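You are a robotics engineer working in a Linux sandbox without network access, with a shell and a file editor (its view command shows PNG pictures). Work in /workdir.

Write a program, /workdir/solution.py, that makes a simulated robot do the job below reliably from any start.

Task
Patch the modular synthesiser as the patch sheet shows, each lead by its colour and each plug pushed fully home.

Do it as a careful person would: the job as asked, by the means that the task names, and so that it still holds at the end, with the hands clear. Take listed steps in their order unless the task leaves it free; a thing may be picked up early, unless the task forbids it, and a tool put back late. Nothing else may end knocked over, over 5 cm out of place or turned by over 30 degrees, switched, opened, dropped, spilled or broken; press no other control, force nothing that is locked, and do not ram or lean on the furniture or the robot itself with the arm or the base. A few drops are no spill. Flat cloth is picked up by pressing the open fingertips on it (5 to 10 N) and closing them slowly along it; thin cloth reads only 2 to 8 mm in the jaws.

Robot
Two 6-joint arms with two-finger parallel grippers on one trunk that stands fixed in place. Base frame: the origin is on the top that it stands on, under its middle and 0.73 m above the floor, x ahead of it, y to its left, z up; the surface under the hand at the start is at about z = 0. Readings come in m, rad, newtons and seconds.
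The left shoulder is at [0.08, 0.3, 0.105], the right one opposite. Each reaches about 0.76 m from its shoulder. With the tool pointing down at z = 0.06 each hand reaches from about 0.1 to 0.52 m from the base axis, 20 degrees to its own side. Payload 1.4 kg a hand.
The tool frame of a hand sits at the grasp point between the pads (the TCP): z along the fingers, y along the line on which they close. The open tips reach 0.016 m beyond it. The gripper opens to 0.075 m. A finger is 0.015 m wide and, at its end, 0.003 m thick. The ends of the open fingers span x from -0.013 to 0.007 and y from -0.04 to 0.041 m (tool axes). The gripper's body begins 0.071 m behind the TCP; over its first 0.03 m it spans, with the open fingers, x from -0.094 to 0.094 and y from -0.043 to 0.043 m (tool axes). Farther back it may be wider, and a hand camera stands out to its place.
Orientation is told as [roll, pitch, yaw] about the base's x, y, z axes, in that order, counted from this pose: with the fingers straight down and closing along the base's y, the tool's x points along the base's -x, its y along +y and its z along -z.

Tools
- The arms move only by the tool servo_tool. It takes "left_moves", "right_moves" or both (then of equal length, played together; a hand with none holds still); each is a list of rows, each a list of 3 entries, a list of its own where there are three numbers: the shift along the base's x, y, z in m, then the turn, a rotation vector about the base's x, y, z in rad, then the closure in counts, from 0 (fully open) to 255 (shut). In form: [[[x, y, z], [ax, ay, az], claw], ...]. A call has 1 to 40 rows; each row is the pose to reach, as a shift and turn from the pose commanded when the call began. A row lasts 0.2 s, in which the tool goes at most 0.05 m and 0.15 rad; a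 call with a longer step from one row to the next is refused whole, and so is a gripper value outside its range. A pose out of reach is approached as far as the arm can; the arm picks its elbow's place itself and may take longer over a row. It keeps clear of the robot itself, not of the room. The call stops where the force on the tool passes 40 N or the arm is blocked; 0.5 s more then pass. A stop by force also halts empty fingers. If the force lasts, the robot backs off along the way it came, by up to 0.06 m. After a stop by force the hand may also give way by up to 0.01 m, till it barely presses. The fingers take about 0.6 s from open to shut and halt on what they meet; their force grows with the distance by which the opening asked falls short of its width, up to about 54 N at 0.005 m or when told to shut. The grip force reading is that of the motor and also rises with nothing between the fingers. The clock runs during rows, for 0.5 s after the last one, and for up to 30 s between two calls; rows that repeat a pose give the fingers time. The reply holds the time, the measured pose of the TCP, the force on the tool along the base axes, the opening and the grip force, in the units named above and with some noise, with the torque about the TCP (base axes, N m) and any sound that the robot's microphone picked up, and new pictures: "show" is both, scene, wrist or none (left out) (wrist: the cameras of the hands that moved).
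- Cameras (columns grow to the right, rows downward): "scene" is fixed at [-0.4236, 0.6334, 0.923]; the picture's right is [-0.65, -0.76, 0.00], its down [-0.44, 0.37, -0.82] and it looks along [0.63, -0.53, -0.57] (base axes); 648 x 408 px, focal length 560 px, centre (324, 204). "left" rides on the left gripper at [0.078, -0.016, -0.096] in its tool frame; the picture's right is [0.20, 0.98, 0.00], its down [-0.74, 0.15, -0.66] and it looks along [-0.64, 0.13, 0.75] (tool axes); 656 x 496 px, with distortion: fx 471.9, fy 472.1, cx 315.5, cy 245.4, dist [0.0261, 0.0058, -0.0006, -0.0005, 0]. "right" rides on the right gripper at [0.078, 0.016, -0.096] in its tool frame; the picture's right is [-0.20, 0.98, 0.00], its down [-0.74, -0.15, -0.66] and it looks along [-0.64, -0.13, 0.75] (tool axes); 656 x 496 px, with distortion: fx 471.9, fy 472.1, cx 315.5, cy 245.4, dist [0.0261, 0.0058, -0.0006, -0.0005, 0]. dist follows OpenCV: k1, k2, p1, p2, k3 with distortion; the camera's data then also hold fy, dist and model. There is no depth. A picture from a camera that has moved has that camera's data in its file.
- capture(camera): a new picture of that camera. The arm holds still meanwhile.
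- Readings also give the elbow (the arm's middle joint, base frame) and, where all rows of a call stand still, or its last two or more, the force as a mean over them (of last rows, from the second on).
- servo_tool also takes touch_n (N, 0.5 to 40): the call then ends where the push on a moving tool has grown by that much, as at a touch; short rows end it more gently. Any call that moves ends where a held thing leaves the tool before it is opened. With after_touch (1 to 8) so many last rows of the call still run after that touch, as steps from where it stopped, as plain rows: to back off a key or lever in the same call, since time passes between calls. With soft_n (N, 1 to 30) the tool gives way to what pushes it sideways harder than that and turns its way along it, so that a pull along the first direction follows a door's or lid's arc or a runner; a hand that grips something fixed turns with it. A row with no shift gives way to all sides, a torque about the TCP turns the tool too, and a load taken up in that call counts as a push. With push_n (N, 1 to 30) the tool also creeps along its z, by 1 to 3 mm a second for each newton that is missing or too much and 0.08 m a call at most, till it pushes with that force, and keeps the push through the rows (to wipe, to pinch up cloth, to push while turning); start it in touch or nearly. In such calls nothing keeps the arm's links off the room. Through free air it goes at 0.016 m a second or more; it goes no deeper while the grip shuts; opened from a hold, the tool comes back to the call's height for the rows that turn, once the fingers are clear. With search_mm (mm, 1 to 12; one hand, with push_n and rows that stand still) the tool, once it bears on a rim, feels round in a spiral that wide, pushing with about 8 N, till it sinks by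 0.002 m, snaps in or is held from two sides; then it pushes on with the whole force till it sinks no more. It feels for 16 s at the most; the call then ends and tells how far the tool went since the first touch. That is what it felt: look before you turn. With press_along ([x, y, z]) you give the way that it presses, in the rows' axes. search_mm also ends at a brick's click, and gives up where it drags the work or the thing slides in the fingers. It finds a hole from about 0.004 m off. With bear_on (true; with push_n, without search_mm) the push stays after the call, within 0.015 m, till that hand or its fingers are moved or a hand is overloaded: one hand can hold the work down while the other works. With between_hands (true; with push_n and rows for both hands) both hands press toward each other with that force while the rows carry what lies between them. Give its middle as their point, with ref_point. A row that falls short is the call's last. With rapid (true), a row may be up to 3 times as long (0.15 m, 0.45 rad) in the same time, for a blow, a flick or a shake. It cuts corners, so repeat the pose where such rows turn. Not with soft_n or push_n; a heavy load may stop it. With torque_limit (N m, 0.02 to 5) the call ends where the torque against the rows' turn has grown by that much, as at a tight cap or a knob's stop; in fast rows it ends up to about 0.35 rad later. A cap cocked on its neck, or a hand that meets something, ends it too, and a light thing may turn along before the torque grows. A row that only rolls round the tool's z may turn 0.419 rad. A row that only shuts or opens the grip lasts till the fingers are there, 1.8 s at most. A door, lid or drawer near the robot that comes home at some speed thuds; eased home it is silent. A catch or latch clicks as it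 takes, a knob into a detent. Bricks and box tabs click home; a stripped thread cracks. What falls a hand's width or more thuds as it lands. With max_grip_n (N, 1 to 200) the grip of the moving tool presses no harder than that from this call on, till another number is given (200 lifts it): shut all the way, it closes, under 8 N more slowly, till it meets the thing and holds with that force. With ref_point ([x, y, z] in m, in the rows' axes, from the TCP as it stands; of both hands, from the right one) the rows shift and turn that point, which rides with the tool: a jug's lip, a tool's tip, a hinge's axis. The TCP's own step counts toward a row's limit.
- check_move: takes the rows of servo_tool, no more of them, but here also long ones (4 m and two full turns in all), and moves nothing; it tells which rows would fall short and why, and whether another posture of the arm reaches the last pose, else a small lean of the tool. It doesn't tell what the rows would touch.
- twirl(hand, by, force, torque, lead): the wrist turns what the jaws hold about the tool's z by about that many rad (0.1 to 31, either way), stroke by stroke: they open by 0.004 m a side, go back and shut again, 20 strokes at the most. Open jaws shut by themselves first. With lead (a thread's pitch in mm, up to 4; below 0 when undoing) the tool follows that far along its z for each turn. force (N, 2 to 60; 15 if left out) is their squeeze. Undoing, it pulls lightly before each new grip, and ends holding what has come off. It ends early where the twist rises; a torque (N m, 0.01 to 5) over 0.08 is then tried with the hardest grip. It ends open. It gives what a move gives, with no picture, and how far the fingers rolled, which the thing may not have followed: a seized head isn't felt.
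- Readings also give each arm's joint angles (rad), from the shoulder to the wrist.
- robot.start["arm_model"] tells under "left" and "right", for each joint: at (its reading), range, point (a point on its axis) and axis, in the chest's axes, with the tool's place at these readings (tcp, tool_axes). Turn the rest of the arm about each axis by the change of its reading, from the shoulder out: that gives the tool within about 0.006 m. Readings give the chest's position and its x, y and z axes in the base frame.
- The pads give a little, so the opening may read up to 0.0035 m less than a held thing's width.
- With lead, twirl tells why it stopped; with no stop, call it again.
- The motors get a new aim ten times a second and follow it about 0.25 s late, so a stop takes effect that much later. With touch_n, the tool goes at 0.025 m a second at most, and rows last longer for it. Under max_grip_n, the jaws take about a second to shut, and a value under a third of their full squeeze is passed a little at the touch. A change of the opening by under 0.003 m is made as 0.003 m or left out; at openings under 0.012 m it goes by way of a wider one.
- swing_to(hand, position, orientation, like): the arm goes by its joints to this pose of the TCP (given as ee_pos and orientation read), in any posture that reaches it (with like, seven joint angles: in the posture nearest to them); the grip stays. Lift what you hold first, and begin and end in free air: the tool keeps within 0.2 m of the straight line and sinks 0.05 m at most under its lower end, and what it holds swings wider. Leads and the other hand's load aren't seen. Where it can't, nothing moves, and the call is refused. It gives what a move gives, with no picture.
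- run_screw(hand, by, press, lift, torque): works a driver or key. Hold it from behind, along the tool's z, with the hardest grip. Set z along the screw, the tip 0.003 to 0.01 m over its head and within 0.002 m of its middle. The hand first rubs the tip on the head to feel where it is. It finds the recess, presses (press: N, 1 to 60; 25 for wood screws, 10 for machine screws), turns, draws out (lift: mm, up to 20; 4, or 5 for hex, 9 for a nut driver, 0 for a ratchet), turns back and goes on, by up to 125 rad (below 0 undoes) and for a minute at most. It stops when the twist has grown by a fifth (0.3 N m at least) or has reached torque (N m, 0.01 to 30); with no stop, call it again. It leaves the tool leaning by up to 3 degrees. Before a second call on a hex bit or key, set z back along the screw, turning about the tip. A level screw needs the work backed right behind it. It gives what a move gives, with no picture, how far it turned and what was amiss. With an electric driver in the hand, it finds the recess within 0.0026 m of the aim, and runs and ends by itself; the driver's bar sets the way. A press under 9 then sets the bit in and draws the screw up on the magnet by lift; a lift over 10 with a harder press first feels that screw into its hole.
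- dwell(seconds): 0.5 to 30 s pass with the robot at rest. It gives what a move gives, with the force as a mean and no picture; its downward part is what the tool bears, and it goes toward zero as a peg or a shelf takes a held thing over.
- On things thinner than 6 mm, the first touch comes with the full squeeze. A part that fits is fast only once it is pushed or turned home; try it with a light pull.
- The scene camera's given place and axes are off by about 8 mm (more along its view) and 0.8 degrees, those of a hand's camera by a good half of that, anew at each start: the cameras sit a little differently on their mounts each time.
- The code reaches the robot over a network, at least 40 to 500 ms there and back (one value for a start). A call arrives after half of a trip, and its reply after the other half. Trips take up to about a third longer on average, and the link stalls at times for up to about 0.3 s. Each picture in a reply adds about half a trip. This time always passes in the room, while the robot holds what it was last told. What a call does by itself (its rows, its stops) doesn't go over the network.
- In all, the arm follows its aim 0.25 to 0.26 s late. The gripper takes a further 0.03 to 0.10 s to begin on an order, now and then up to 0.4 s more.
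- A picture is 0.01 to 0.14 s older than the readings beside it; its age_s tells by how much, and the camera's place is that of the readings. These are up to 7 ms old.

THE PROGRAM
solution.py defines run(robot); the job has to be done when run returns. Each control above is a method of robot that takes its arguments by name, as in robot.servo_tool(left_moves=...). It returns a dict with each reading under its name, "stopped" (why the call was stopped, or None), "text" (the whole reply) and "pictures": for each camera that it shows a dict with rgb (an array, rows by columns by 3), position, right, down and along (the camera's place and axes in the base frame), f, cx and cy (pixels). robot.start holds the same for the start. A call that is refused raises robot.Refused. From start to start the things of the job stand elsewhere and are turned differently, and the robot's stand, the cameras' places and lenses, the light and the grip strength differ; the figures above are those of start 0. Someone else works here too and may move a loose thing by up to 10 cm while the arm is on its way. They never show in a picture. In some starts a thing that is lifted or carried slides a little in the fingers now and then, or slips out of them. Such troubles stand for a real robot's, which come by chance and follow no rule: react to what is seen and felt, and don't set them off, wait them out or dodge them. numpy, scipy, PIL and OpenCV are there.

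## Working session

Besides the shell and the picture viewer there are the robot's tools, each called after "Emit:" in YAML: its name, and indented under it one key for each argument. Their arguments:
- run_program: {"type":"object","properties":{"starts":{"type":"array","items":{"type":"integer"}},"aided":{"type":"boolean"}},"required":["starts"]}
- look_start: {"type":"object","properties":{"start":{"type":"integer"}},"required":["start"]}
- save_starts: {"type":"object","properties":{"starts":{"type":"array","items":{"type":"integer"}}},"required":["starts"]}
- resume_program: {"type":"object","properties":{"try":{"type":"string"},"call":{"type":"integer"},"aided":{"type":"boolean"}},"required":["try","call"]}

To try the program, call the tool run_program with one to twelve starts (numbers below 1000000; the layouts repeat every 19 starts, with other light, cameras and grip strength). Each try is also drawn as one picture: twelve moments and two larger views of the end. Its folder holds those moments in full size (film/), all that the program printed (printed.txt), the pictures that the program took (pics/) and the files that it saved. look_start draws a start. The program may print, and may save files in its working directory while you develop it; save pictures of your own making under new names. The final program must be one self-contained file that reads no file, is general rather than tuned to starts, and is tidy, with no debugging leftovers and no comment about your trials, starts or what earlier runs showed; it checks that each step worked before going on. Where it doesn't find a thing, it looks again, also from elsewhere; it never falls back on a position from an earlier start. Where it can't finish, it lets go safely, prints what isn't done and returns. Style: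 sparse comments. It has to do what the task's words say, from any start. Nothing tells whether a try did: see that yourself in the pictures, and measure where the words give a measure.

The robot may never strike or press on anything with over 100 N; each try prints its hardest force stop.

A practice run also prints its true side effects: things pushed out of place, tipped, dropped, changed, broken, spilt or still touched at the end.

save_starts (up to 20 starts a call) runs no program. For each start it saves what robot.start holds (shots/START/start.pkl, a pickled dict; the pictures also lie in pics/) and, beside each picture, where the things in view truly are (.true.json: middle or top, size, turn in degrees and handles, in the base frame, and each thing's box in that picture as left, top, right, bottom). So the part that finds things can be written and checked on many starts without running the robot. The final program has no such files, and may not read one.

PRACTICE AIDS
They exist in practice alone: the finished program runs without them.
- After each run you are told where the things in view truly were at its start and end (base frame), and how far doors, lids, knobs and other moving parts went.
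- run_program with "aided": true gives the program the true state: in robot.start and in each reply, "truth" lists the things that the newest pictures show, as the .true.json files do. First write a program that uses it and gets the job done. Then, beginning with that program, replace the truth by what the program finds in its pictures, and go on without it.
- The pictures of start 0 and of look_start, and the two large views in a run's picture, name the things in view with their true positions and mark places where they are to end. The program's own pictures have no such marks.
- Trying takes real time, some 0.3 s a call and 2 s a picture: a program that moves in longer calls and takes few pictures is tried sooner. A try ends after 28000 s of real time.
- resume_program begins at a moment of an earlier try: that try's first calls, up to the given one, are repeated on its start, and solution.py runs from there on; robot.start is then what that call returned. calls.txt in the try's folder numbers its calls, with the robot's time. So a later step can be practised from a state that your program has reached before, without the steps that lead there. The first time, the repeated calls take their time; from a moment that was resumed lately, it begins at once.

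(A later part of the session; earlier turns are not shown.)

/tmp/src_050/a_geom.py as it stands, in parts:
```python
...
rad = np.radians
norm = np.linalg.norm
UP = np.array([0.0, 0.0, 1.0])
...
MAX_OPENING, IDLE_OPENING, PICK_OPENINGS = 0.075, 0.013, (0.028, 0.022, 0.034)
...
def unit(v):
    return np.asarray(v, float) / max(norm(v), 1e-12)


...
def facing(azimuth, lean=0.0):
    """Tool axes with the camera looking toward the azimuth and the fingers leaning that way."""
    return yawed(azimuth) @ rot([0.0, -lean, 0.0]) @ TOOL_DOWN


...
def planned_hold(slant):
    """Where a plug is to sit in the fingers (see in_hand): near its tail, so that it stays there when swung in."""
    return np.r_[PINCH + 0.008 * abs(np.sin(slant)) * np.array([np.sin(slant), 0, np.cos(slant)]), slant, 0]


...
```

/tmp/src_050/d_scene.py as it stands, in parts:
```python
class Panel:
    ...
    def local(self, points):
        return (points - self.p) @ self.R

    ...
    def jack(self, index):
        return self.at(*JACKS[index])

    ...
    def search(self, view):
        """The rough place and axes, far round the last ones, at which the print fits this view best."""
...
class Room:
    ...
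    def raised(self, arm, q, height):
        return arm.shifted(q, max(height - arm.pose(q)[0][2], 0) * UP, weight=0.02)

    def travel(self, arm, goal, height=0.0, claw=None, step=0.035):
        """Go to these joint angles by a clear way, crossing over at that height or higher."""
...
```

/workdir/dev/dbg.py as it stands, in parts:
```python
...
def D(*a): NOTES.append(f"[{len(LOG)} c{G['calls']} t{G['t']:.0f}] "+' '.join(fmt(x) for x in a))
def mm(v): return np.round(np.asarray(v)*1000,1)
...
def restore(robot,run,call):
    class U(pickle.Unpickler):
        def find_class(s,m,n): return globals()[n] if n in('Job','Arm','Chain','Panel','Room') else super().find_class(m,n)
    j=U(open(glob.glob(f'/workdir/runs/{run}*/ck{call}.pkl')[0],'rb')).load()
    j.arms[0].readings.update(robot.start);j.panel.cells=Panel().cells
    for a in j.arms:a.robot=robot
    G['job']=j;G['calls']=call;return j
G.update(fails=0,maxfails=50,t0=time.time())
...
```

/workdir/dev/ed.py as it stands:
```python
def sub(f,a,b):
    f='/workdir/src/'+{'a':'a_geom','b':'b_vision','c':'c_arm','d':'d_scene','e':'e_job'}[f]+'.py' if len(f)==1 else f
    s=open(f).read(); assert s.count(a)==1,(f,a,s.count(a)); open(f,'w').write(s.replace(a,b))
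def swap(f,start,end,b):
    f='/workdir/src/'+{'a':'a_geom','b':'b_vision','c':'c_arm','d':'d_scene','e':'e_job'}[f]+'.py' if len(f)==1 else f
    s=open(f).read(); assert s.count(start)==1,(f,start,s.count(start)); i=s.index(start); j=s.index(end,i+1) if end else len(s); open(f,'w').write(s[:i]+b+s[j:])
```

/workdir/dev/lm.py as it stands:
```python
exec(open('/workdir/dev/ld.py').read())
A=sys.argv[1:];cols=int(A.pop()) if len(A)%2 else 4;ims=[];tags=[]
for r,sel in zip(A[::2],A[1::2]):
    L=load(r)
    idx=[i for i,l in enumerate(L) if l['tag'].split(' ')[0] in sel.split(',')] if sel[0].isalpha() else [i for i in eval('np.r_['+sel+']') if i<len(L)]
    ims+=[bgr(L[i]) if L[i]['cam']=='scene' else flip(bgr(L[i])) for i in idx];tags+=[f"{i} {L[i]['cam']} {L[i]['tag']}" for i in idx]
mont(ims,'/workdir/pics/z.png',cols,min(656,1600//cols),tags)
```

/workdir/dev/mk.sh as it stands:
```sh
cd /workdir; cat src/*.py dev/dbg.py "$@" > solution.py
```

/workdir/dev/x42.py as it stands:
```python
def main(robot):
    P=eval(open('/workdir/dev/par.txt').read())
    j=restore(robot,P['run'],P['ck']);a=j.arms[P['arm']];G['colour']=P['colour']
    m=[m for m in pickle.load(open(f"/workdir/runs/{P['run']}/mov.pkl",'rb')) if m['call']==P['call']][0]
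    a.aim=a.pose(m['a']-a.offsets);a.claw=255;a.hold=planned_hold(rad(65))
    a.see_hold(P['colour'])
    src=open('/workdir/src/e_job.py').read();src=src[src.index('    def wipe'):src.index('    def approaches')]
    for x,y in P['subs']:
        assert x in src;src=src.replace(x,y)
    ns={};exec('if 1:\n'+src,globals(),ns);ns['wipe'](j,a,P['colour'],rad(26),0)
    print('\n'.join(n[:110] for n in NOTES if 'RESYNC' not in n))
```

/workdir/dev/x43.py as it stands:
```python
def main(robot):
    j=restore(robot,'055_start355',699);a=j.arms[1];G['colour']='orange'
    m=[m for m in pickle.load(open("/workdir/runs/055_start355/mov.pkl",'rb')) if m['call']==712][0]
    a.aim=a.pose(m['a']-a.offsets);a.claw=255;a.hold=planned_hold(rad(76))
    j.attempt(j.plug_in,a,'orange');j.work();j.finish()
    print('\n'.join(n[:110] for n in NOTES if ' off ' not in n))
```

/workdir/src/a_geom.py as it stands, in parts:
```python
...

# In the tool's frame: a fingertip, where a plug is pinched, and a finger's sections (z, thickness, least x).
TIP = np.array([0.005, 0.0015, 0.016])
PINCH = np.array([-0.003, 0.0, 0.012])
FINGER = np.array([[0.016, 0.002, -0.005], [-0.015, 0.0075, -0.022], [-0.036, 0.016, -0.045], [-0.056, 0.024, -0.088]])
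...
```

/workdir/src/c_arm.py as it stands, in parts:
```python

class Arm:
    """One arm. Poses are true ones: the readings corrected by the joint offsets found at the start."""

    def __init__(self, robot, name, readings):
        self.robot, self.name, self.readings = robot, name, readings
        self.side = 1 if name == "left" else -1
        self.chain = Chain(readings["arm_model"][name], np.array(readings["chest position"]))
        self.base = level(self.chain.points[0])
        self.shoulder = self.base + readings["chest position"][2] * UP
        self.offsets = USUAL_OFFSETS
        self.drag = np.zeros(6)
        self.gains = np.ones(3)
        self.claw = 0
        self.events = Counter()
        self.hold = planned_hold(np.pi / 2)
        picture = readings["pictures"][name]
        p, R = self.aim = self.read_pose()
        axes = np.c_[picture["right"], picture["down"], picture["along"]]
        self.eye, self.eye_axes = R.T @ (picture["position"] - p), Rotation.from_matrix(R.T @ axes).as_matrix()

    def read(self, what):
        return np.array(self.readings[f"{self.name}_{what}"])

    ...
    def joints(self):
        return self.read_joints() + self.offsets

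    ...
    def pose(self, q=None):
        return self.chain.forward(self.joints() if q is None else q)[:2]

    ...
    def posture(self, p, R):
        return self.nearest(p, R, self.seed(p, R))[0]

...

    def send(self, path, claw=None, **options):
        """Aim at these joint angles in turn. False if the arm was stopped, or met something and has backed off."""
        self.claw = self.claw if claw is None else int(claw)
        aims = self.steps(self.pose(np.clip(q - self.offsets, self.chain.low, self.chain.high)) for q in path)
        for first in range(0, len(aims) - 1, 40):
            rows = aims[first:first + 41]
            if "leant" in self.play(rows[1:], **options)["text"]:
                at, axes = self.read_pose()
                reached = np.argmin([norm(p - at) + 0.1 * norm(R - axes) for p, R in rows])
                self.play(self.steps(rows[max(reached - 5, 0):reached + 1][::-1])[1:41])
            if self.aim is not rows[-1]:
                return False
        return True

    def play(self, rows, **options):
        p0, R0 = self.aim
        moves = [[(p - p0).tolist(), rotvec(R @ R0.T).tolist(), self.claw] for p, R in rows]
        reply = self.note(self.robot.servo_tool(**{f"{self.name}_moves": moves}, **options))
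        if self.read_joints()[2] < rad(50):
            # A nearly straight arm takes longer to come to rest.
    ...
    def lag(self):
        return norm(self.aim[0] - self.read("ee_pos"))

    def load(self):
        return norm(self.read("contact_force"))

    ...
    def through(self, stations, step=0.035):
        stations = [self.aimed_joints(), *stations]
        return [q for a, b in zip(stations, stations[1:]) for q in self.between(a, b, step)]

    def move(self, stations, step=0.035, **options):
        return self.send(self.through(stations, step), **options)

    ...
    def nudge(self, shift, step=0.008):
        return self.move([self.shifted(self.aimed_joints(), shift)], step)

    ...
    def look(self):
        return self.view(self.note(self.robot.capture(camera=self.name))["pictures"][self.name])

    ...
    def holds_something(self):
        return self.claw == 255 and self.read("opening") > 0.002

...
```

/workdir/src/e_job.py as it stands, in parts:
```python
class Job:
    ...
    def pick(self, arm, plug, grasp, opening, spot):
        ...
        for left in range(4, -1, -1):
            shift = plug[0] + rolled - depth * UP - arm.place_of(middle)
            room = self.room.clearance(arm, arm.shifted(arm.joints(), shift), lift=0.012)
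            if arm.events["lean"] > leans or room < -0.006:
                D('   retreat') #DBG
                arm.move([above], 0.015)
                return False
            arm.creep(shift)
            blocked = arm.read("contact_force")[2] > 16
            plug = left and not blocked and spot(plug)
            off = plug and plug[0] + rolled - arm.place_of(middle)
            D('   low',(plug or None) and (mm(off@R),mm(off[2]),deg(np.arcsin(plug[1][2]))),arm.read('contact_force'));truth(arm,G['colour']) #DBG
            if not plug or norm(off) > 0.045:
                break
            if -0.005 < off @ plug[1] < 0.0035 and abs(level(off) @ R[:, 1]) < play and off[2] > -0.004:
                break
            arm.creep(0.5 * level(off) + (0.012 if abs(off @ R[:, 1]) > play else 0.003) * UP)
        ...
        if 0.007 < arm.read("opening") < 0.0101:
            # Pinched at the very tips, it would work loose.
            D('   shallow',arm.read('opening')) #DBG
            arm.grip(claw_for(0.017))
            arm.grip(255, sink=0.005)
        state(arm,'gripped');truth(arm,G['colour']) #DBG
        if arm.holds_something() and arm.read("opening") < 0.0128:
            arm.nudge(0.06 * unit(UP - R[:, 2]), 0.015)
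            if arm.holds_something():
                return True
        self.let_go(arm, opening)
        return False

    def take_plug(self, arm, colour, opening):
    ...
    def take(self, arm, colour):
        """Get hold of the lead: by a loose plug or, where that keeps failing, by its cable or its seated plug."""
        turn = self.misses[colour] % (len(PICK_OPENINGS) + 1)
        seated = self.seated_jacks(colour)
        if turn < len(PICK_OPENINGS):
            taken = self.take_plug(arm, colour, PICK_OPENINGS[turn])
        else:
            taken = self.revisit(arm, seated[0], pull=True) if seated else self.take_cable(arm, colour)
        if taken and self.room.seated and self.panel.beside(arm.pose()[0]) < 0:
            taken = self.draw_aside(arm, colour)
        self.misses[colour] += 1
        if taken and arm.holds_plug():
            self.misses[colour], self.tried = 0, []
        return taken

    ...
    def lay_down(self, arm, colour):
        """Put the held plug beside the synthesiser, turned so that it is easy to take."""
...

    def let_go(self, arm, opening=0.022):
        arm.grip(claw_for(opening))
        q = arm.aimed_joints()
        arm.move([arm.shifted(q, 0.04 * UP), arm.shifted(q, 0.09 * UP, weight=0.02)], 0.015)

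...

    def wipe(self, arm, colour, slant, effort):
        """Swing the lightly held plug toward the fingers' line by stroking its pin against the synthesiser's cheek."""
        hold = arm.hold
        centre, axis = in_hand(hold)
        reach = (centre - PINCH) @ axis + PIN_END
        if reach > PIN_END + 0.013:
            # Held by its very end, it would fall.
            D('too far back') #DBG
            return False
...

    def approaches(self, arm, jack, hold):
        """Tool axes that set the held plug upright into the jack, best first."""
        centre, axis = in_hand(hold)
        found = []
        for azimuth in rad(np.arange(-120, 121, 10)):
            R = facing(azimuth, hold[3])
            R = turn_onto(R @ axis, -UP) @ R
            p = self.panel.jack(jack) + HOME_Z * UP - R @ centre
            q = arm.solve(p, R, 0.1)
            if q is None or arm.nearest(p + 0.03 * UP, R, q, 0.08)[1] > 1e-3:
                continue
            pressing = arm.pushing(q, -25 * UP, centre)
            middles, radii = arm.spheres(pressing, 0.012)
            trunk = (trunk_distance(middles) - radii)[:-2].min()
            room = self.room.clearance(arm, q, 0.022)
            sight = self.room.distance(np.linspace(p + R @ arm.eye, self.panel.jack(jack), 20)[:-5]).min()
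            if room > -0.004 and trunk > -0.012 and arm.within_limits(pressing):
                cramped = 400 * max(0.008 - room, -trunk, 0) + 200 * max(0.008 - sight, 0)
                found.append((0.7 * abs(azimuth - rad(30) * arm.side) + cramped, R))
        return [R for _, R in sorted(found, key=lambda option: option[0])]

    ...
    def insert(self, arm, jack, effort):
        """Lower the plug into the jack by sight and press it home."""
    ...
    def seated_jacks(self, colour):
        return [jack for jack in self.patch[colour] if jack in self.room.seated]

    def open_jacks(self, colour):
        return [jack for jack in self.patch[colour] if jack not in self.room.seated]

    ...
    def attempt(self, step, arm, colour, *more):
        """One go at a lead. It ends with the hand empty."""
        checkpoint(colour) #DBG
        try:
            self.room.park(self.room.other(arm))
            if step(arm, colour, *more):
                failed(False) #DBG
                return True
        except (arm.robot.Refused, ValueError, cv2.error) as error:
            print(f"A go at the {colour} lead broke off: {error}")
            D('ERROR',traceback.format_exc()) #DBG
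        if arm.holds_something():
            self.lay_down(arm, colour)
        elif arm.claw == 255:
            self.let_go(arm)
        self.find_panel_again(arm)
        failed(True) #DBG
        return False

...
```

Emit:
resume_program:
  try: "055_start355"
  call: 712

```text
start 355: the program ran to its end; ended at 1453 s after 76 calls; force stops 0; side effects: none; picture: runs/056_start355/film.png
truly, at the start (base frame, m): red patch lead middle [0.481, 0.282, 0.003]; red patch plug middle [0.467, 0.181, 0.006], turned -176.0 degrees; red patch plug middle [0.509, 0.184, 0.006], turned -176.0 degrees; yellow patch lead middle [0.581, -0.475, 0.003]; blue patch lead middle [0.495, -0.448, 0.003]; blue patch plug middle [0.464, -0.35, 0.006], turned -174.0 degrees; green patch lead middle [0.403, 0.314, 0.003]; green patch plug middle [0.381, 0.214, 0.006], turned 179.0 degrees; green patch plug middle [0.423, 0.214, 0.006], turned 179.0 degrees; orange patch lead middle [0.383, -0.444, 0.003]; orange patch plug middle [0.371, -0.342, 0.006], turned 175.0 degrees; orange patch plug middle [0.413, -0.346, 0.006], turned 175.0 degrees; purple patch lead middle [0.595, 0.336, 0.003]; purple patch plug middle [0.539, 0.251, 0.006], turned 159.0 degrees; purple patch plug middle [0.578, 0.236, 0.006], turned 159.0 degrees; patch sheet middle [0.484, -0.082, 0.133], turned -87.0 degrees
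truly, at the end (base frame, m): red patch lead middle [0.315, -0.067, 0.094]; red patch plug middle [0.287, -0.091, 0.063], turned 71.0 degrees; red patch plug middle [0.273, 0.012, 0.063], turned 132.0 degrees; yellow patch lead middle [0.246, -0.127, 0.082]; yellow patch plug middle [0.294, -0.143, 0.063], turned -177.0 degrees; yellow patch plug middle [0.244, -0.045, 0.063], turned -46.0 degrees; blue patch lead middle [0.328, -0.159, 0.106]; blue patch plug middle [0.301, -0.194, 0.063], turned -113.0 degrees; blue patch plug middle [0.258, -0.148, 0.063], turned -166.0 degrees; green patch lead middle [0.292, -0.165, 0.086]; green patch plug middle [0.251, -0.096, 0.063], turned -59.0 degrees; green patch plug middle [0.272, -0.251, 0.063], turned 134.0 degrees; orange patch lead middle [0.306, -0.204, 0.143]; orange patch plug middle [0.309, -0.246, 0.063], turned 24.0 degrees; orange patch plug middle [0.228, -0.204, 0.063], turned -98.0 degrees; purple patch lead middle [0.272, -0.127, 0.11]
truly, parts that move: cooler swing button slides from 0 (shut) to 1 (open) mm: -0 at the start, -0 to -0 on the way, -0 at the end
12 seated; 0 fails
[0 c699 t0] CHECKPOINT 699 orange
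[1 c700 t0] hold [ 7.  -0.6 16.9] [57.7  1.3] 33.2 [1. 1. 1. 0. 0.] 0.0104 
[2 c702 t1307] wipe (0.0, array([ 5. , 12.7])) 26 found [-1.2  1.6  0.1]
[2 c703 t1311]    blocked [-3.9 -6.2 16.9]
[3 c706 t1318] refind [-23.5   5.5  -0.8]
[4 c708 t1323] hold [ 7.5 -1.3 11.2] [82.9 -0.9] 33.2 [1. 1. 1. 0. 0.] 0.0104 
[5 c710 t1327] wipe (0.045, array([ 5., 20.])) 26 found None
[6 c712 t1331] refind [ 44.8 -28.9  -1.8]
[7 c714 t1335] wipe (0.045, array([ 5., 20.])) 26 found [-0.3 -1.1 -0.4]
[7 c717 t1345]    gap 12
[7 c718 t1347]    gap 6.4
[7 c719 t1348]    gap 2.1
[7 c720 t1349]    gap 2.1
[7 c721 t1350]    wiped [47.6 -9.2 -4. ] 7.5 [ 2.8 -4.   0.4] 4.7 0.0116
[8 c723 t1352] hold [-1.3 -0.5 21.8] [29.3  0.1] 30.2 [1. 1. 1. 0. 0.] 0.0108 
[8 c724 t1361] insert orange 13 az 78.7 tip [11.8 -0.4 45.2]
[11 c730 t1367]    landed [ 0.1 -0.3 -3.5] [0.5 0.2 3.2]
[12 c733 t1370]    press 15 [ 1.   1.9 10.8]
[12 c734 t1372] said  ['heard: snap']
[12 c734 t1372]    press 22 [ 0.   1.8 14.6]
[12 c737 t1377] OK real 3573 cpu 10.97
[13 c740 t1384] inspect True {13, 12, 5, 6}
[14 c742 t1387] inspect True {12, 13, 6}
[15 c745 t1394] inspect True {12}
[16 c747 t1398] inspect True {12}
[17 c749 t1401] inspect True {12}
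[18 c751 t1406] inspect True {12}
[18 c751 t1406] CHECKPOINT 751 orange
[19 c753 t1411] unplug 12 True
[19 c756 t1416] gripped p=[ 213.4 -211.8   73.1] z=[ 0.41 -0.24 -0.88] F=[1.2 0.1 3. ] open=0.0104 gf=57.6
[19 c756 t1416]    missed [-0.1  0.3  2.8]
[19 c757 t1418]    press 15 [ 1.3  1.2 11.4]
[19 c758 t1420]    press 22 [ 0.3  0.8 20.8]
[19 c759 t1421]    press 27 [ 0.1 -2.4 24.6]
[19 c760 t1422]    press 31 [-1.2 -0.6 29.7]
[19 c763 t1428] OK real 3710 cpu 15.64
[20 c766 t1435] inspect True {10, 13, 5, 6}
[21 c768 t1438] inspect True {10, 13, 6}
[22 c771 t1446] inspect True {10, 13}
[23 c773 t1449] inspect True set()
```

```bash
cd /workdir && python3 dev/lm.py 056_start355 1,2,3,4,5,6 3; grep -H "refind \[" runs/03[67]*/notes.txt runs/04[01]*/notes.txt runs/05[05]*/notes.txt | python3 -c "
import sys,re,numpy as np
for l in sys.stdin:
    v=np.array(re.search(r'refind \[(.*?)\]',l)[1].split(),float)
    if np.linalg.norm(v[:2])>9: print(l.strip().replace('runs/','').replace('/notes.txt',''))
"
```

```text
040_start74:[184 c551 t970] refind [39.5 29.9 -2.2]
041_start100:[166 c525 t1188] refind [ 23.1 -25.8  -3.5]
041_start100:[220 c709 t1591] refind [  1.6 -14.7  -4.6]
050_start111:[178 c582 t1036] refind [44.2 21.1 -0. ]
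050_start111:[187 c620 t1118] refind [ 5.1 -9.2 -2.4]
055_start355:[227 c728 t1337] refind [ 41.7 -11.5  -2.7]
```

View /workdir/pics/z.png

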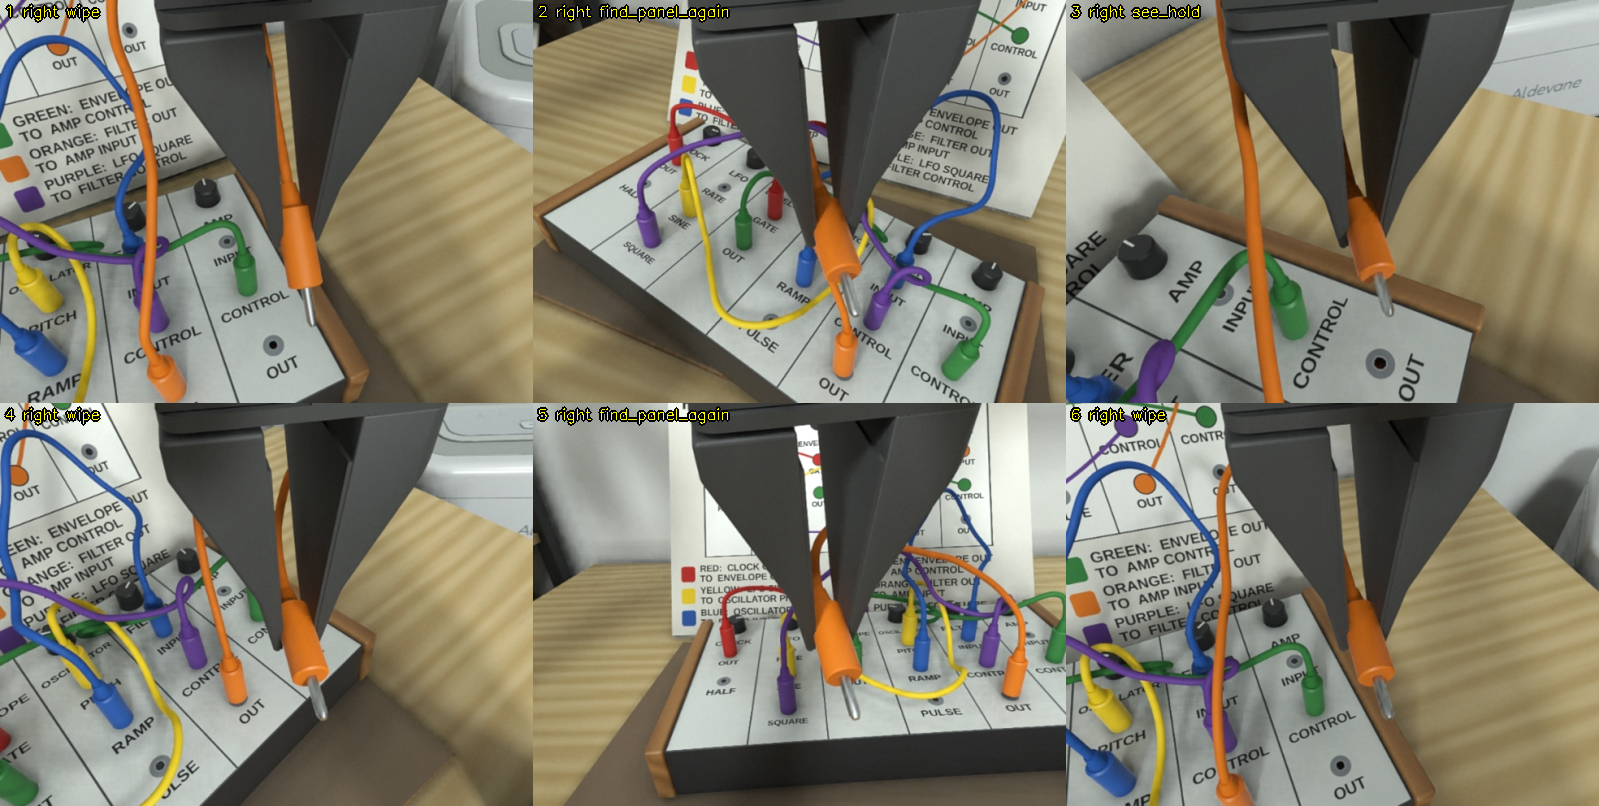

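```bash
cd /workdir && cat > dev/x44.py <<'E'
def main(robot):
    P=eval(open('/workdir/dev/par.txt').read())
    j=restore(robot,'055_start355',699);a=j.arms[1];b=j.arms[0];G['colour']='orange'
    m=[m for m in pickle.load(open("/workdir/runs/055_start355/mov.pkl",'rb')) if m['call']==712][0]
    a.aim=a.pose(m['a']-a.offsets);a.claw=255;a.hold=np.r_[0.0065,-0.0007,0.0177,rad(69.8),0]
    q=b.posture(np.array([0.25,-0.02,0.24]),facing(rad(-85),rad(35)));j.room.travel(b,q,0.26);b.look()
    def stepwise(stations):
        path=a.through(stations,0.025)
        for k in range(0,len(path),2):
            if k%4==0: b.look()
            a.send(path[k:k+2]);D(k,mm(j.panel.local(a.pose()[0])),mm(a.lag()),a.read('contact_force'))
        b.look();raise StopIteration
    src=open('/workdir/src/e_job.py').read();src=src[src.index('    def wipe'):src.index('    def approaches')]
    for x,y in P['subs']:
        assert x in src;src=src.replace(x,y)
    ns={};exec('if 1:\n'+src,dict(globals(),stepwise=stepwise),ns)
    try: ns['wipe'](j,a,'orange',rad(26),0)
    finally: print('\n'.join(n[:110] for n in NOTES if 'RESYNC' not in n))
E
cat > dev/par.txt <<'E'
dict(subs=[('arm.move([self.room.raised(arm, path[0], 0.15), *path[:2]], 0.025)','stepwise([self.room.raised(arm, path[0], 0.15), *path[:2]])')])
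E
sh dev/mk.sh dev/x44.py
```

```text
(no output)
```

Emit:
resume_program:
  try: "055_start355"
  call: 712

```text
start 355: the program ran to its end; ended at 1322 s after 17 calls; force stops 0; side effects: synth case is still touched; synth orange lead a is still touched; synth orange lead is still touched; picture: runs/057_start355/film.png
truly, at the start (base frame, m): red patch lead middle [0.481, 0.282, 0.003]; red patch plug middle [0.467, 0.181, 0.006], turned -176.0 degrees; red patch plug middle [0.509, 0.184, 0.006], turned -176.0 degrees; yellow patch lead middle [0.581, -0.475, 0.003]; blue patch lead middle [0.495, -0.448, 0.003]; blue patch plug middle [0.464, -0.35, 0.006], turned -174.0 degrees; green patch lead middle [0.403, 0.314, 0.003]; green patch plug middle [0.381, 0.214, 0.006], turned 179.0 degrees; green patch plug middle [0.423, 0.214, 0.006], turned 179.0 degrees; orange patch lead middle [0.383, -0.444, 0.003]; orange patch plug middle [0.371, -0.342, 0.006], turned 175.0 degrees; orange patch plug middle [0.413, -0.346, 0.006], turned 175.0 degrees; purple patch lead middle [0.595, 0.336, 0.003]; purple patch plug middle [0.539, 0.251, 0.006], turned 159.0 degrees; purple patch plug middle [0.578, 0.236, 0.006], turned 159.0 degrees; patch sheet middle [0.484, -0.082, 0.133], turned -87.0 degrees
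truly, at the end (base frame, m): red patch lead middle [0.328, -0.072, 0.093]; red patch plug middle [0.303, -0.099, 0.063], turned 77.0 degrees; yellow patch lead middle [0.266, -0.14, 0.085]; yellow patch plug middle [0.316, -0.149, 0.062], turned -170.0 degrees; blue patch lead middle [0.351, -0.176, 0.127]; blue patch plug middle [0.33, -0.2, 0.062], turned -107.0 degrees; blue patch plug middle [0.281, -0.159, 0.063], turned -158.0 degrees; green patch lead middle [0.317, -0.171, 0.085]; green patch plug middle [0.267, -0.109, 0.063], turned -51.0 degrees; green patch plug middle [0.307, -0.259, 0.062], turned 140.0 degrees; orange patch lead middle [0.286, -0.324, 0.118]; orange patch plug middle [0.268, -0.305, 0.063], turned -164.0 degrees; orange patch plug middle [0.26, -0.221, 0.064], turned -108.0 degrees; purple patch lead middle [0.291, -0.138, 0.113]; purple patch plug middle [0.294, -0.209, 0.062], turned 126.0 degrees; modular synthesiser middle [0.288, -0.13, 0.036], turned -75.0 degrees
truly, parts that move: cooler swing button slides from 0 (shut) to 1 (open) mm: -0 at the start, -0 to -0 on the way, -0 at the end; cooler cool button slides from 0 (shut) to 1 (open) mm: -0 at the start, -0 to -0 on the way, -0 at the end
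[2 c703 t1310] wipe (0.045, array([ 5., 20.])) 26 found [-1.4  1.6  0.2]
[3 c705 t1312] 0 [ -34.4 -147.9   99.6] 7.5 [-2.1  0.5 -2.7]
[3 c706 t1313] 2 [ -31.7 -155.8   96. ] 26 [-3.8  3.9 -6.9]
[4 c708 t1315] 4 [ -31.  -162.    92.1] 47.8 [ -8.6   9.4 -10.8]
[4 c709 t1316] 6 [   0.4 -180.8   91.6] 36.8 [-5.7  7.5 -7.7]
[5 c711 t1318] 8 [   9.5 -193.    85.3] 51.2 [-4.6 10.3 -9.5]
[5 c712 t1319] 10 [  27.5 -205.7   68. ] 44.7 [-1.7 11.  -3.2]
[6 c714 t1320] 12 [  33.7 -214.4   33. ] 32 [-0.5  6.5  7.5]
[6 c715 t1321] 14 [  32.6 -214.6   17.6] 27.8 [-5.3 -2.3 18.1]
gave up {0: 'red', 5: 'red', 3: 'yellow', 7: 'yellow', 14: 'green', 6: 'green', 10: 'blue', 8: 'blue', 4: 'purple', 11: 'purple', 12: 'orange'}
```

```bash
cd /workdir; python3 dev/lm.py 057_start355 0,2,3,4,5,6 3
```

```text
(no output)
```

View /workdir/pics/z.png

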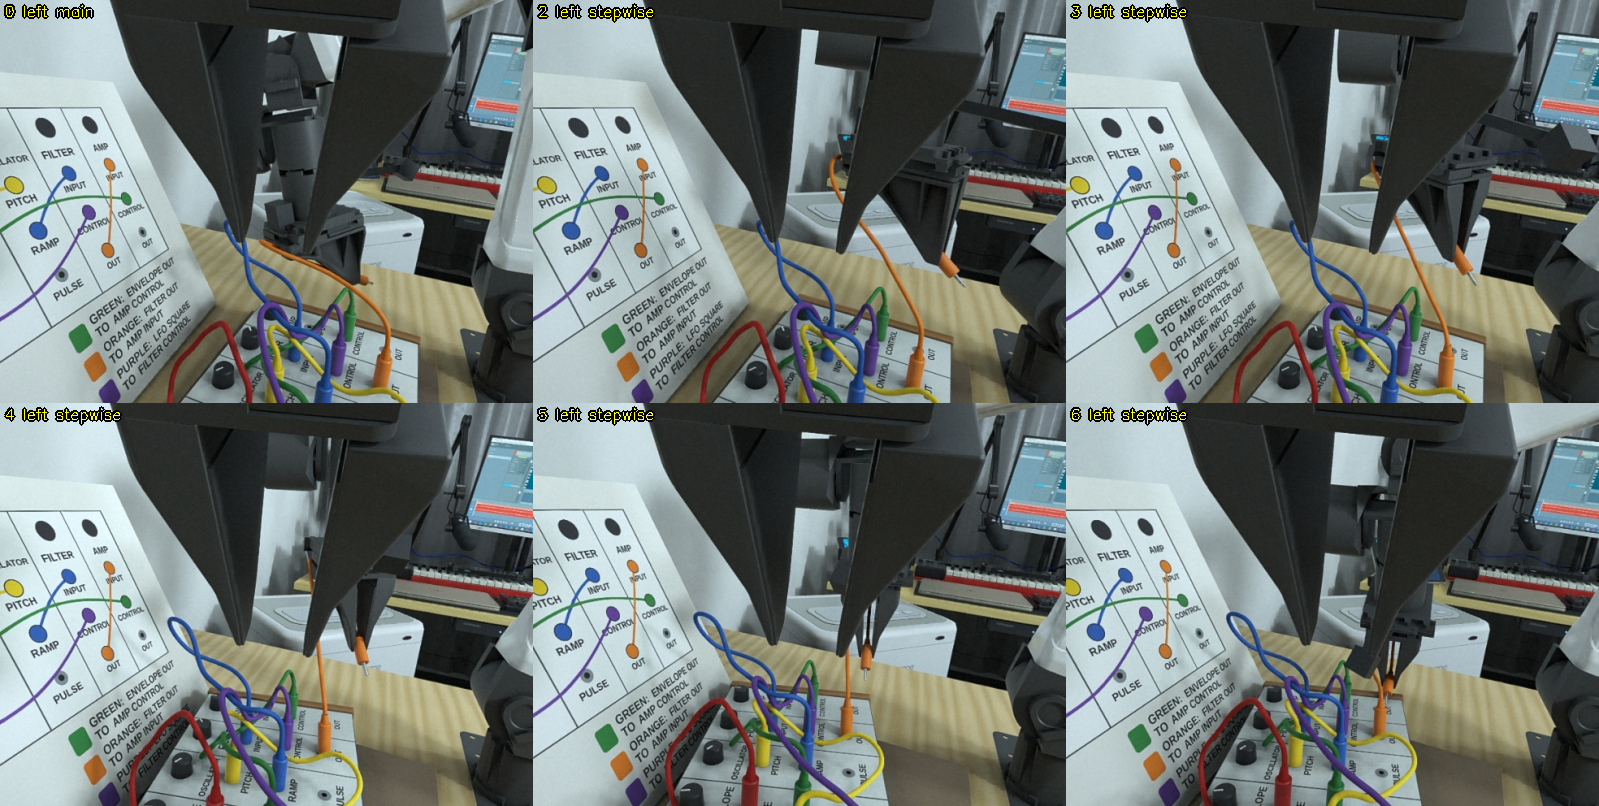

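```bash
cd /workdir && python3 - <<'E'
import sys;sys.path.insert(0,'dev')
from ed import *
sub('a','''# In the tool's frame: a fingertip, where a plug is pinched, and a finger's sections (z, thickness, least x).
TIP = np.array([0.005, 0.0015, 0.016])
''','''# In the tool's frame: a finger's tip and heel, where a plug is pinched, and a finger's sections (z, thickness, least x).
TIP, HEEL = np.array([0.005, 0.0015, 0.016]), np.array([-0.09, 0.0, -0.06])
'''.replace("and a finger's sections","a finger's sections"))
sub('c','''class Arm:
''','''class Snagged(Exception):
    """The held lead has come taut."""


class Arm:
''')
sub('c','''        self.hold = planned_hold(np.pi / 2)
''','''        self.hold = planned_hold(np.pi / 2)
        self.tether, self.slack, self.taken_at = None, 0.0, None
''')
sub('c','''    def send(self, path, claw=None, **options):
        """Aim at''','''    def to_tether(self, q):
        p, R = self.pose(q)
        return self.tether - p - R @ HEEL

    def send(self, path, claw=None, **options):
        """Follow the path, step by step where a lead that is plugged in and caught on a finger's heel would pull."""
        path, done = list(path), 0
        for count, q in enumerate(path, 1):
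            if self.tether is not None and self.slack + 0.008 < min(norm(self.to_tether(q)), 0.26):
                if not self.follow(path[done:count], claw, **options):
                    return False
                D('   tether',mm(norm(self.to_tether(q))),mm(self.lag()),self.read("contact_force") @ unit(self.to_tether(q))) #DBG
                if self.lag() > 0.014 and self.read("contact_force") @ unit(self.to_tether(q)) > 5.5:
                    raise Snagged
                self.slack, done = norm(self.to_tether(q)), count
        return self.follow(path[done:], claw, **options)

    def follow(self, path, claw=None, **options):
        """Aim at''')
sub('e','''            taken = self.take_plug(arm, colour, PICK_OPENINGS[turn])
''','''            taken = self.take_plug(arm, colour, PICK_OPENINGS[turn])
            if taken and seated:
                arm.tether, arm.slack, arm.taken_at = self.panel.jack(seated[0]) + 0.035 * UP, 0.17, arm.joints()
''')
sub('e','''    def let_go(self, arm, opening=0.022):
''','''    def put_back(self, arm):
        """Return the held plug to where it was taken, and open wide so that its cable comes off the hand."""
        arm.tether = None
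        self.tried.append(arm.pose(arm.taken_at)[1])
        if self.room.travel(arm, arm.taken_at, step=0.025):
            arm.nudge(-0.05 * unit(UP - arm.pose()[1][:, 2]))
        D('put back') #DBG
        self.let_go(arm, 0.036)

    def let_go(self, arm, opening=0.022):
        arm.tether = None
''')
sub('e','''                return True
        except (arm.robot.Refused, ValueError, cv2.error) as error:
''','''                return True
            if arm.holds_something():
                self.lay_down(arm, colour)
        except Snagged:
            self.put_back(arm)
        except (arm.robot.Refused, ValueError, cv2.error) as error:
''')
sub('e','''        if arm.holds_something():
            self.lay_down(arm, colour)
        elif arm.claw == 255:
''','''        if arm.claw == 255:
''')
sub('/workdir/dev/dbg.py','''    for a in j.arms:a.robot=robot
    G['job']=j''','''    for a in j.arms:a.robot=robot;a.tether=None
    G['job']=j''')
E
cat > dev/x43.py <<'E'
def main(robot):
    P=eval(open('/workdir/dev/par.txt').read());c=P['colour']
    j=restore(robot,P['run'],P['ck']);a=j.arms[P['arm']];G['colour']=c
    m=[m for m in pickle.load(open(f"/workdir/runs/{P['run']}/mov.pkl",'rb')) if m['call']==P['call']][0]
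    a.aim=a.pose(m['a']-a.offsets);a.claw=255;a.hold=planned_hold(rad(76))
    a.tether, a.slack, a.taken_at = j.panel.jack(j.seated_jacks(c)[0]) + 0.035 * UP, 0.17, a.joints()
    j.attempt(j.plug_in,a,c)
    for _ in range(3):
        if j.open_jacks(c): j.attempt(j.advance,a,c)
    print('\n'.join(n[:110] for n in NOTES if not any(w in n for w in(' off ',' gap',' press'))))
E
echo "dict(run='055_start355',ck=699,call=712,arm=1,colour='orange')" > dev/par.txt
sh dev/mk.sh dev/x43.py
```

```text
(no output)
```

Emit:
resume_program:
  try: "055_start355"
  call: 712

```text
start 355: the program ran to its end; ended at 1398 s after 57 calls; force stops 0; side effects: synth orange lead is still touched; picture: runs/058_start355/film.png
truly, at the start (base frame, m): red patch lead middle [0.481, 0.282, 0.003]; red patch plug middle [0.467, 0.181, 0.006], turned -176.0 degrees; red patch plug middle [0.509, 0.184, 0.006], turned -176.0 degrees; yellow patch lead middle [0.581, -0.475, 0.003]; blue patch lead middle [0.495, -0.448, 0.003]; blue patch plug middle [0.464, -0.35, 0.006], turned -174.0 degrees; green patch lead middle [0.403, 0.314, 0.003]; green patch plug middle [0.381, 0.214, 0.006], turned 179.0 degrees; green patch plug middle [0.423, 0.214, 0.006], turned 179.0 degrees; orange patch lead middle [0.383, -0.444, 0.003]; orange patch plug middle [0.371, -0.342, 0.006], turned 175.0 degrees; orange patch plug middle [0.413, -0.346, 0.006], turned 175.0 degrees; purple patch lead middle [0.595, 0.336, 0.003]; purple patch plug middle [0.539, 0.251, 0.006], turned 159.0 degrees; purple patch plug middle [0.578, 0.236, 0.006], turned 159.0 degrees; patch sheet middle [0.484, -0.082, 0.133], turned -87.0 degrees
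truly, at the end (base frame, m): red patch lead middle [0.301, -0.052, 0.094]; red patch plug middle [0.27, -0.071, 0.063], turned 61.0 degrees; red patch plug middle [0.273, 0.033, 0.063], turned 122.0 degrees; yellow patch lead middle [0.223, -0.1, 0.082]; yellow patch plug middle [0.268, -0.123, 0.063], turned 173.0 degrees; yellow patch plug middle [0.234, -0.018, 0.063], turned -56.0 degrees; blue patch lead middle [0.298, -0.141, 0.109]; blue patch plug middle [0.266, -0.175, 0.063], turned -122.0 degrees; blue patch plug middle [0.231, -0.122, 0.063], turned -175.0 degrees; green patch lead middle [0.262, -0.144, 0.086]; green patch plug middle [0.233, -0.07, 0.063], turned -68.0 degrees; green patch plug middle [0.227, -0.226, 0.063], turned 124.0 degrees; orange patch lead middle [0.249, -0.194, 0.154]; orange patch plug middle [0.264, -0.227, 0.063], turned 16.0 degrees; orange patch plug middle [0.192, -0.173, 0.064], turned -127.0 degrees; purple patch lead middle [0.249, -0.104, 0.11]
truly, parts that move: cooler swing button slides from 0 (shut) to 1 (open) mm: -0 at the start, -0 to -0 on the way, -0 at the end; cooler cool button slides from 0 (shut) to 1 (open) mm: -0 at the start, -0 to -0 on the way, -0 at the end; seventh cooler louvre turns from 0 (shut) to 35 (open) degrees: 0 at the start, 0 to 0 on the way, 0 at the end; sixth cooler louvre turns from 0 (shut) to 35 (open) degrees: 0 at the start, 0 to 0 on the way, 0 at the end; cooler speed button slides from 0 (shut) to 1 (open) mm: -0 at the start, -0 to -0 on the way, -0 at the end; fifth cooler louvre turns from 0 (shut) to 35 (open) degrees: 0 at the start, 0 to 0 on the way, 0 at the end
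[0 c699 t0] CHECKPOINT 699 orange
[1 c700 t0] hold [ 6.8 -0.8 17. ] [57.   0.3] 33.2 [1. 1. 1. 0. 0.] 0.0104 
[2 c702 t1307] wipe (0.0, array([ 5., 12.])) 26 found [-1.2  1.6  0.1]
[2 c703 t1308]    tether 187.1 2.5 0.2886
[2 c704 t1310]    tether 198 6.9 2.912
[2 c705 t1311]    tether 209.1 15.8 2.642
[2 c706 t1312]    tether 220.3 24.9 6.955
[2 c708 t1317] put back
[3 c712 t1325] refind [-0.6  2.5 -1.5]
[3 c712 t1325] FAIL real 69.09 cpu 3.351
[3 c712 t1325] CHECKPOINT 712 orange
[4 c714 t1330] find orange [ 250.  -344.5    0. ] True [(array([ 212.3, -347.6,   11.6]), np.float64(-139.1), 
[5 c716 t1335] hover x cost 1.614 76 [ 0.24  0.09 -0.97] skew -12 (array([ -13.2, -244.6,  -39.4]), array([-3.
[6 c720 t1342]    low (array([ 0.4, -1.5,  0.1]), np.float64(-0.1), np.float64(0.0)) [-0.7  0.8  6.4]
[6 c721 t1345] gripped p=[ 214.9 -342.3   21.5] z=[-0.27 -0.01 -0.96] F=[-0.4 -0.3 10.3] open=0.0108 gf=57.9
[7 c723 t1346] hold [ 4.2 -1.2 19.2] [72.1  2.3] 34.1 [1. 1. 1. 0. 0.] 0.0108 
[7 c724 t1349]    tether 187.1 4.7 -1.683
[8 c726 t1352] wipe (0.045, array([ 5., 20.])) 26 found [-0.5 -1.1 -0.1]
[8 c727 t1353]    tether 198 5.6 2.922
[8 c728 t1354]    tether 208.9 4.7 4.149
[8 c729 t1355]    tether 220 4.8 -0.6527
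[8 c730 t1356]    tether 231.1 5.4 2.27
[8 c731 t1357]    tether 242.1 5 1.201
[8 c732 t1358]    tether 252.9 5 1.441
[8 c738 t1369]    wiped [ 42.7 -10.8  -4.2] 6.4 [ 0.1 -2.9  1.6] 5.3 0.0116
[9 c740 t1371] hold [-0.2 -0.6 21.7] [23.7  0.4] 28.3 [1. 1. 1. 0. 0.] 0.0108 
[9 c741 t1379] insert orange 13 az 69.9 tip [10.6 -0.4 46.2]
[13 c749 t1388]    landed [-0.7  0.5 -3.6] [ 0.8 -1.4  4.3]
[14 c753 t1392] said  ['heard: snap']
[14 c756 t1398] OK real 294.9 cpu 13.08
```

```bash
cd /workdir && python3 - <<'E'
import sys;sys.path.insert(0,'dev')
from ed import *
sub('c','unit(self.to_tether(q)) > 5.5:','unit(self.to_tether(q)) > 4:')
import pickle
for m in pickle.load(open('/workdir/runs/050_start111/mov.pkl','rb')):
    if 560<=m['call']<=570: print(m['call'],m['by'],m['by2'],end='; ')
E
echo "dict(run='050_start111',ck=553,call=566,arm=0,colour='purple')" > dev/par.txt
sh dev/mk.sh dev/x43.py
```

```text
560 bring pick; 561 creep adjust; 562 creep pick; 564 pick take_plug; 565 grip pick; 566 nudge pick; 568 travel wipe; 570 wipe plug_in; 
```

Emit:
resume_program:
  try: "050_start111"
  call: 566

```text
start 111: the program ran to its end; ended at 1122 s after 76 calls; force stops 0; side effects: none; picture: runs/059_start111/film.png
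truly, at the start (base frame, m): red patch lead middle [0.459, 0.305, 0.004]; red patch plug middle [0.461, 0.2, 0.006], turned -163.0 degrees; red patch plug middle [0.507, 0.215, 0.006], turned -168.0 degrees; yellow patch lead middle [0.583, -0.49, 0.003]; yellow patch plug middle [0.559, -0.391, 0.006], turned -178.0 degrees; yellow patch plug middle [0.601, -0.39, 0.006], turned -178.0 degrees; blue patch lead middle [0.477, -0.467, 0.003]; blue patch plug middle [0.471, -0.364, 0.006], turned 172.0 degrees; blue patch plug middle [0.512, -0.37, 0.006], turned 172.0 degrees; green patch lead middle [0.444, 0.33, 0.005]; green patch plug middle [0.371, 0.261, 0.006], turned 147.0 degrees; green patch plug middle [0.412, 0.228, 0.006], turned 149.0 degrees; orange patch lead middle [0.411, -0.444, 0.003]; orange patch plug middle [0.389, -0.344, 0.006], turned -180.0 degrees; orange patch plug middle [0.431, -0.343, 0.006], turned -180.0 degrees; purple patch lead middle [0.555, 0.305, 0.003]
truly, at the end (base frame, m): red patch lead middle [0.338, 0.012, 0.105]; red patch plug middle [0.294, -0.04, 0.063], turned 88.0 degrees; red patch plug middle [0.283, 0.064, 0.063], turned 103.0 degrees; yellow patch lead middle [0.267, -0.075, 0.088]; yellow patch plug middle [0.3, -0.091, 0.063], turned -111.0 degrees; yellow patch plug middle [0.252, 0.008, 0.063], turned 148.0 degrees; blue patch lead middle [0.316, -0.08, 0.123]; blue patch plug middle [0.263, -0.095, 0.063], turned -60.0 degrees; blue patch plug middle [0.306, -0.143, 0.063], turned -99.0 degrees; green patch lead middle [0.299, -0.113, 0.088]; green patch plug middle [0.258, -0.044, 0.063], turned -61.0 degrees; green patch plug middle [0.274, -0.199, 0.063], turned 98.0 degrees; orange patch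 lead middle [0.41, -0.446, 0.003]; orange patch plug middle [0.37, -0.349, 0.006], turned -168.0 degrees; orange patch plug middle [0.431, -0.343, 0.006], turned -180.0 degrees; purple patch lead middle [0.235, -0.102, 0.091]
[0 c553 t0] CHECKPOINT 553 purple
[1 c554 t0] hold [ 6.4  0.4 16.2] [66.7 -1.2] 38.4 [1. 1. 1. 0. 0.] 0.0109 
[1 c555 t1009]    tether 179.8 6.7 2.001
[2 c556 t1009] wipe (0.045, array([20., 20.])) 26 found [-3.   2.4 -3.2]
[2 c557 t1010]    tether 192.1 4.9 1.655
[2 c558 t1011]    tether 206 13.1 3.27
[2 c559 t1012]    tether 220.1 24.5 8.019
[2 c561 t1017] put back
[3 c565 t1023] refind [ 0.2  0.6 -0.3]
[3 c565 t1023] FAIL real 2464 cpu 5.239
[3 c565 t1023] CHECKPOINT 565 purple
[4 c567 t1026] find purple [250.  170.5   0. ] True [(array([200.2, 171. ,  13.8]), np.float64(155.6), np.floa
[5 c569 t1030] hover x cost 1.527 76 [ 0.24  0.   -0.97] skew 12 (array([-45.1, 242.1, -42.3]), array([-2. , -
[6 c573 t1036]    low (array([-0.7, -1.9,  1.9]), np.float64(-2.0), np.float64(0.0)) [-2.2  3.1  9.3]
[6 c574 t1038] gripped p=[207.1 165.2  17. ] z=[-0.23  0.04 -0.97] F=[ 1.6 -0.4  8.2] open=0.0109 gf=52.1
[7 c576 t1040] hold [ 5.4  0.5 15.5] [71.7 -0.5] 37 [1. 1. 1. 0. 0.] 0.0109 
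[7 c577 t1043]    tether 181.6 4.7 0.3395
[8 c579 t1045] wipe (0.045, array([20., 20.])) 26 found [-3.4  2.2 -4.2]
[8 c580 t1046]    tether 192.1 3.9 2.664
[8 c581 t1047]    tether 205.9 3.1 0.783
[8 c582 t1048]    tether 220 3.2 0.5661
[8 c583 t1049]    tether 234.3 3.7 -0.1197
[8 c584 t1050]    tether 248.5 4.1 0.08727
[8 c585 t1050]    tether 262.5 2.4 1.551
[8 c591 t1061]    wiped [40.  10.9 -7.1] 1.6 [-3.   3.1 -0.7] 5.3 0.0118
[9 c593 t1063] hold [-1.7  0.7 21.3] [25.9 -0.3] 33.9 [1. 1. 1. 0. 0.] 0.0109 
[9 c595 t1072] insert purple 11 az -10.1 tip [10.   0.6 45.4]
[12 c604 t1088]    stir
[18 c617 t1105]    stir
[20 c621 t1108]    landed [-0.8  0.5 -3.3] [-0.2 -1.2  1.5]
[21 c625 t1114] said  ['heard: snap']
[21 c629 t1122] OK real 2814 cpu 15.32
```

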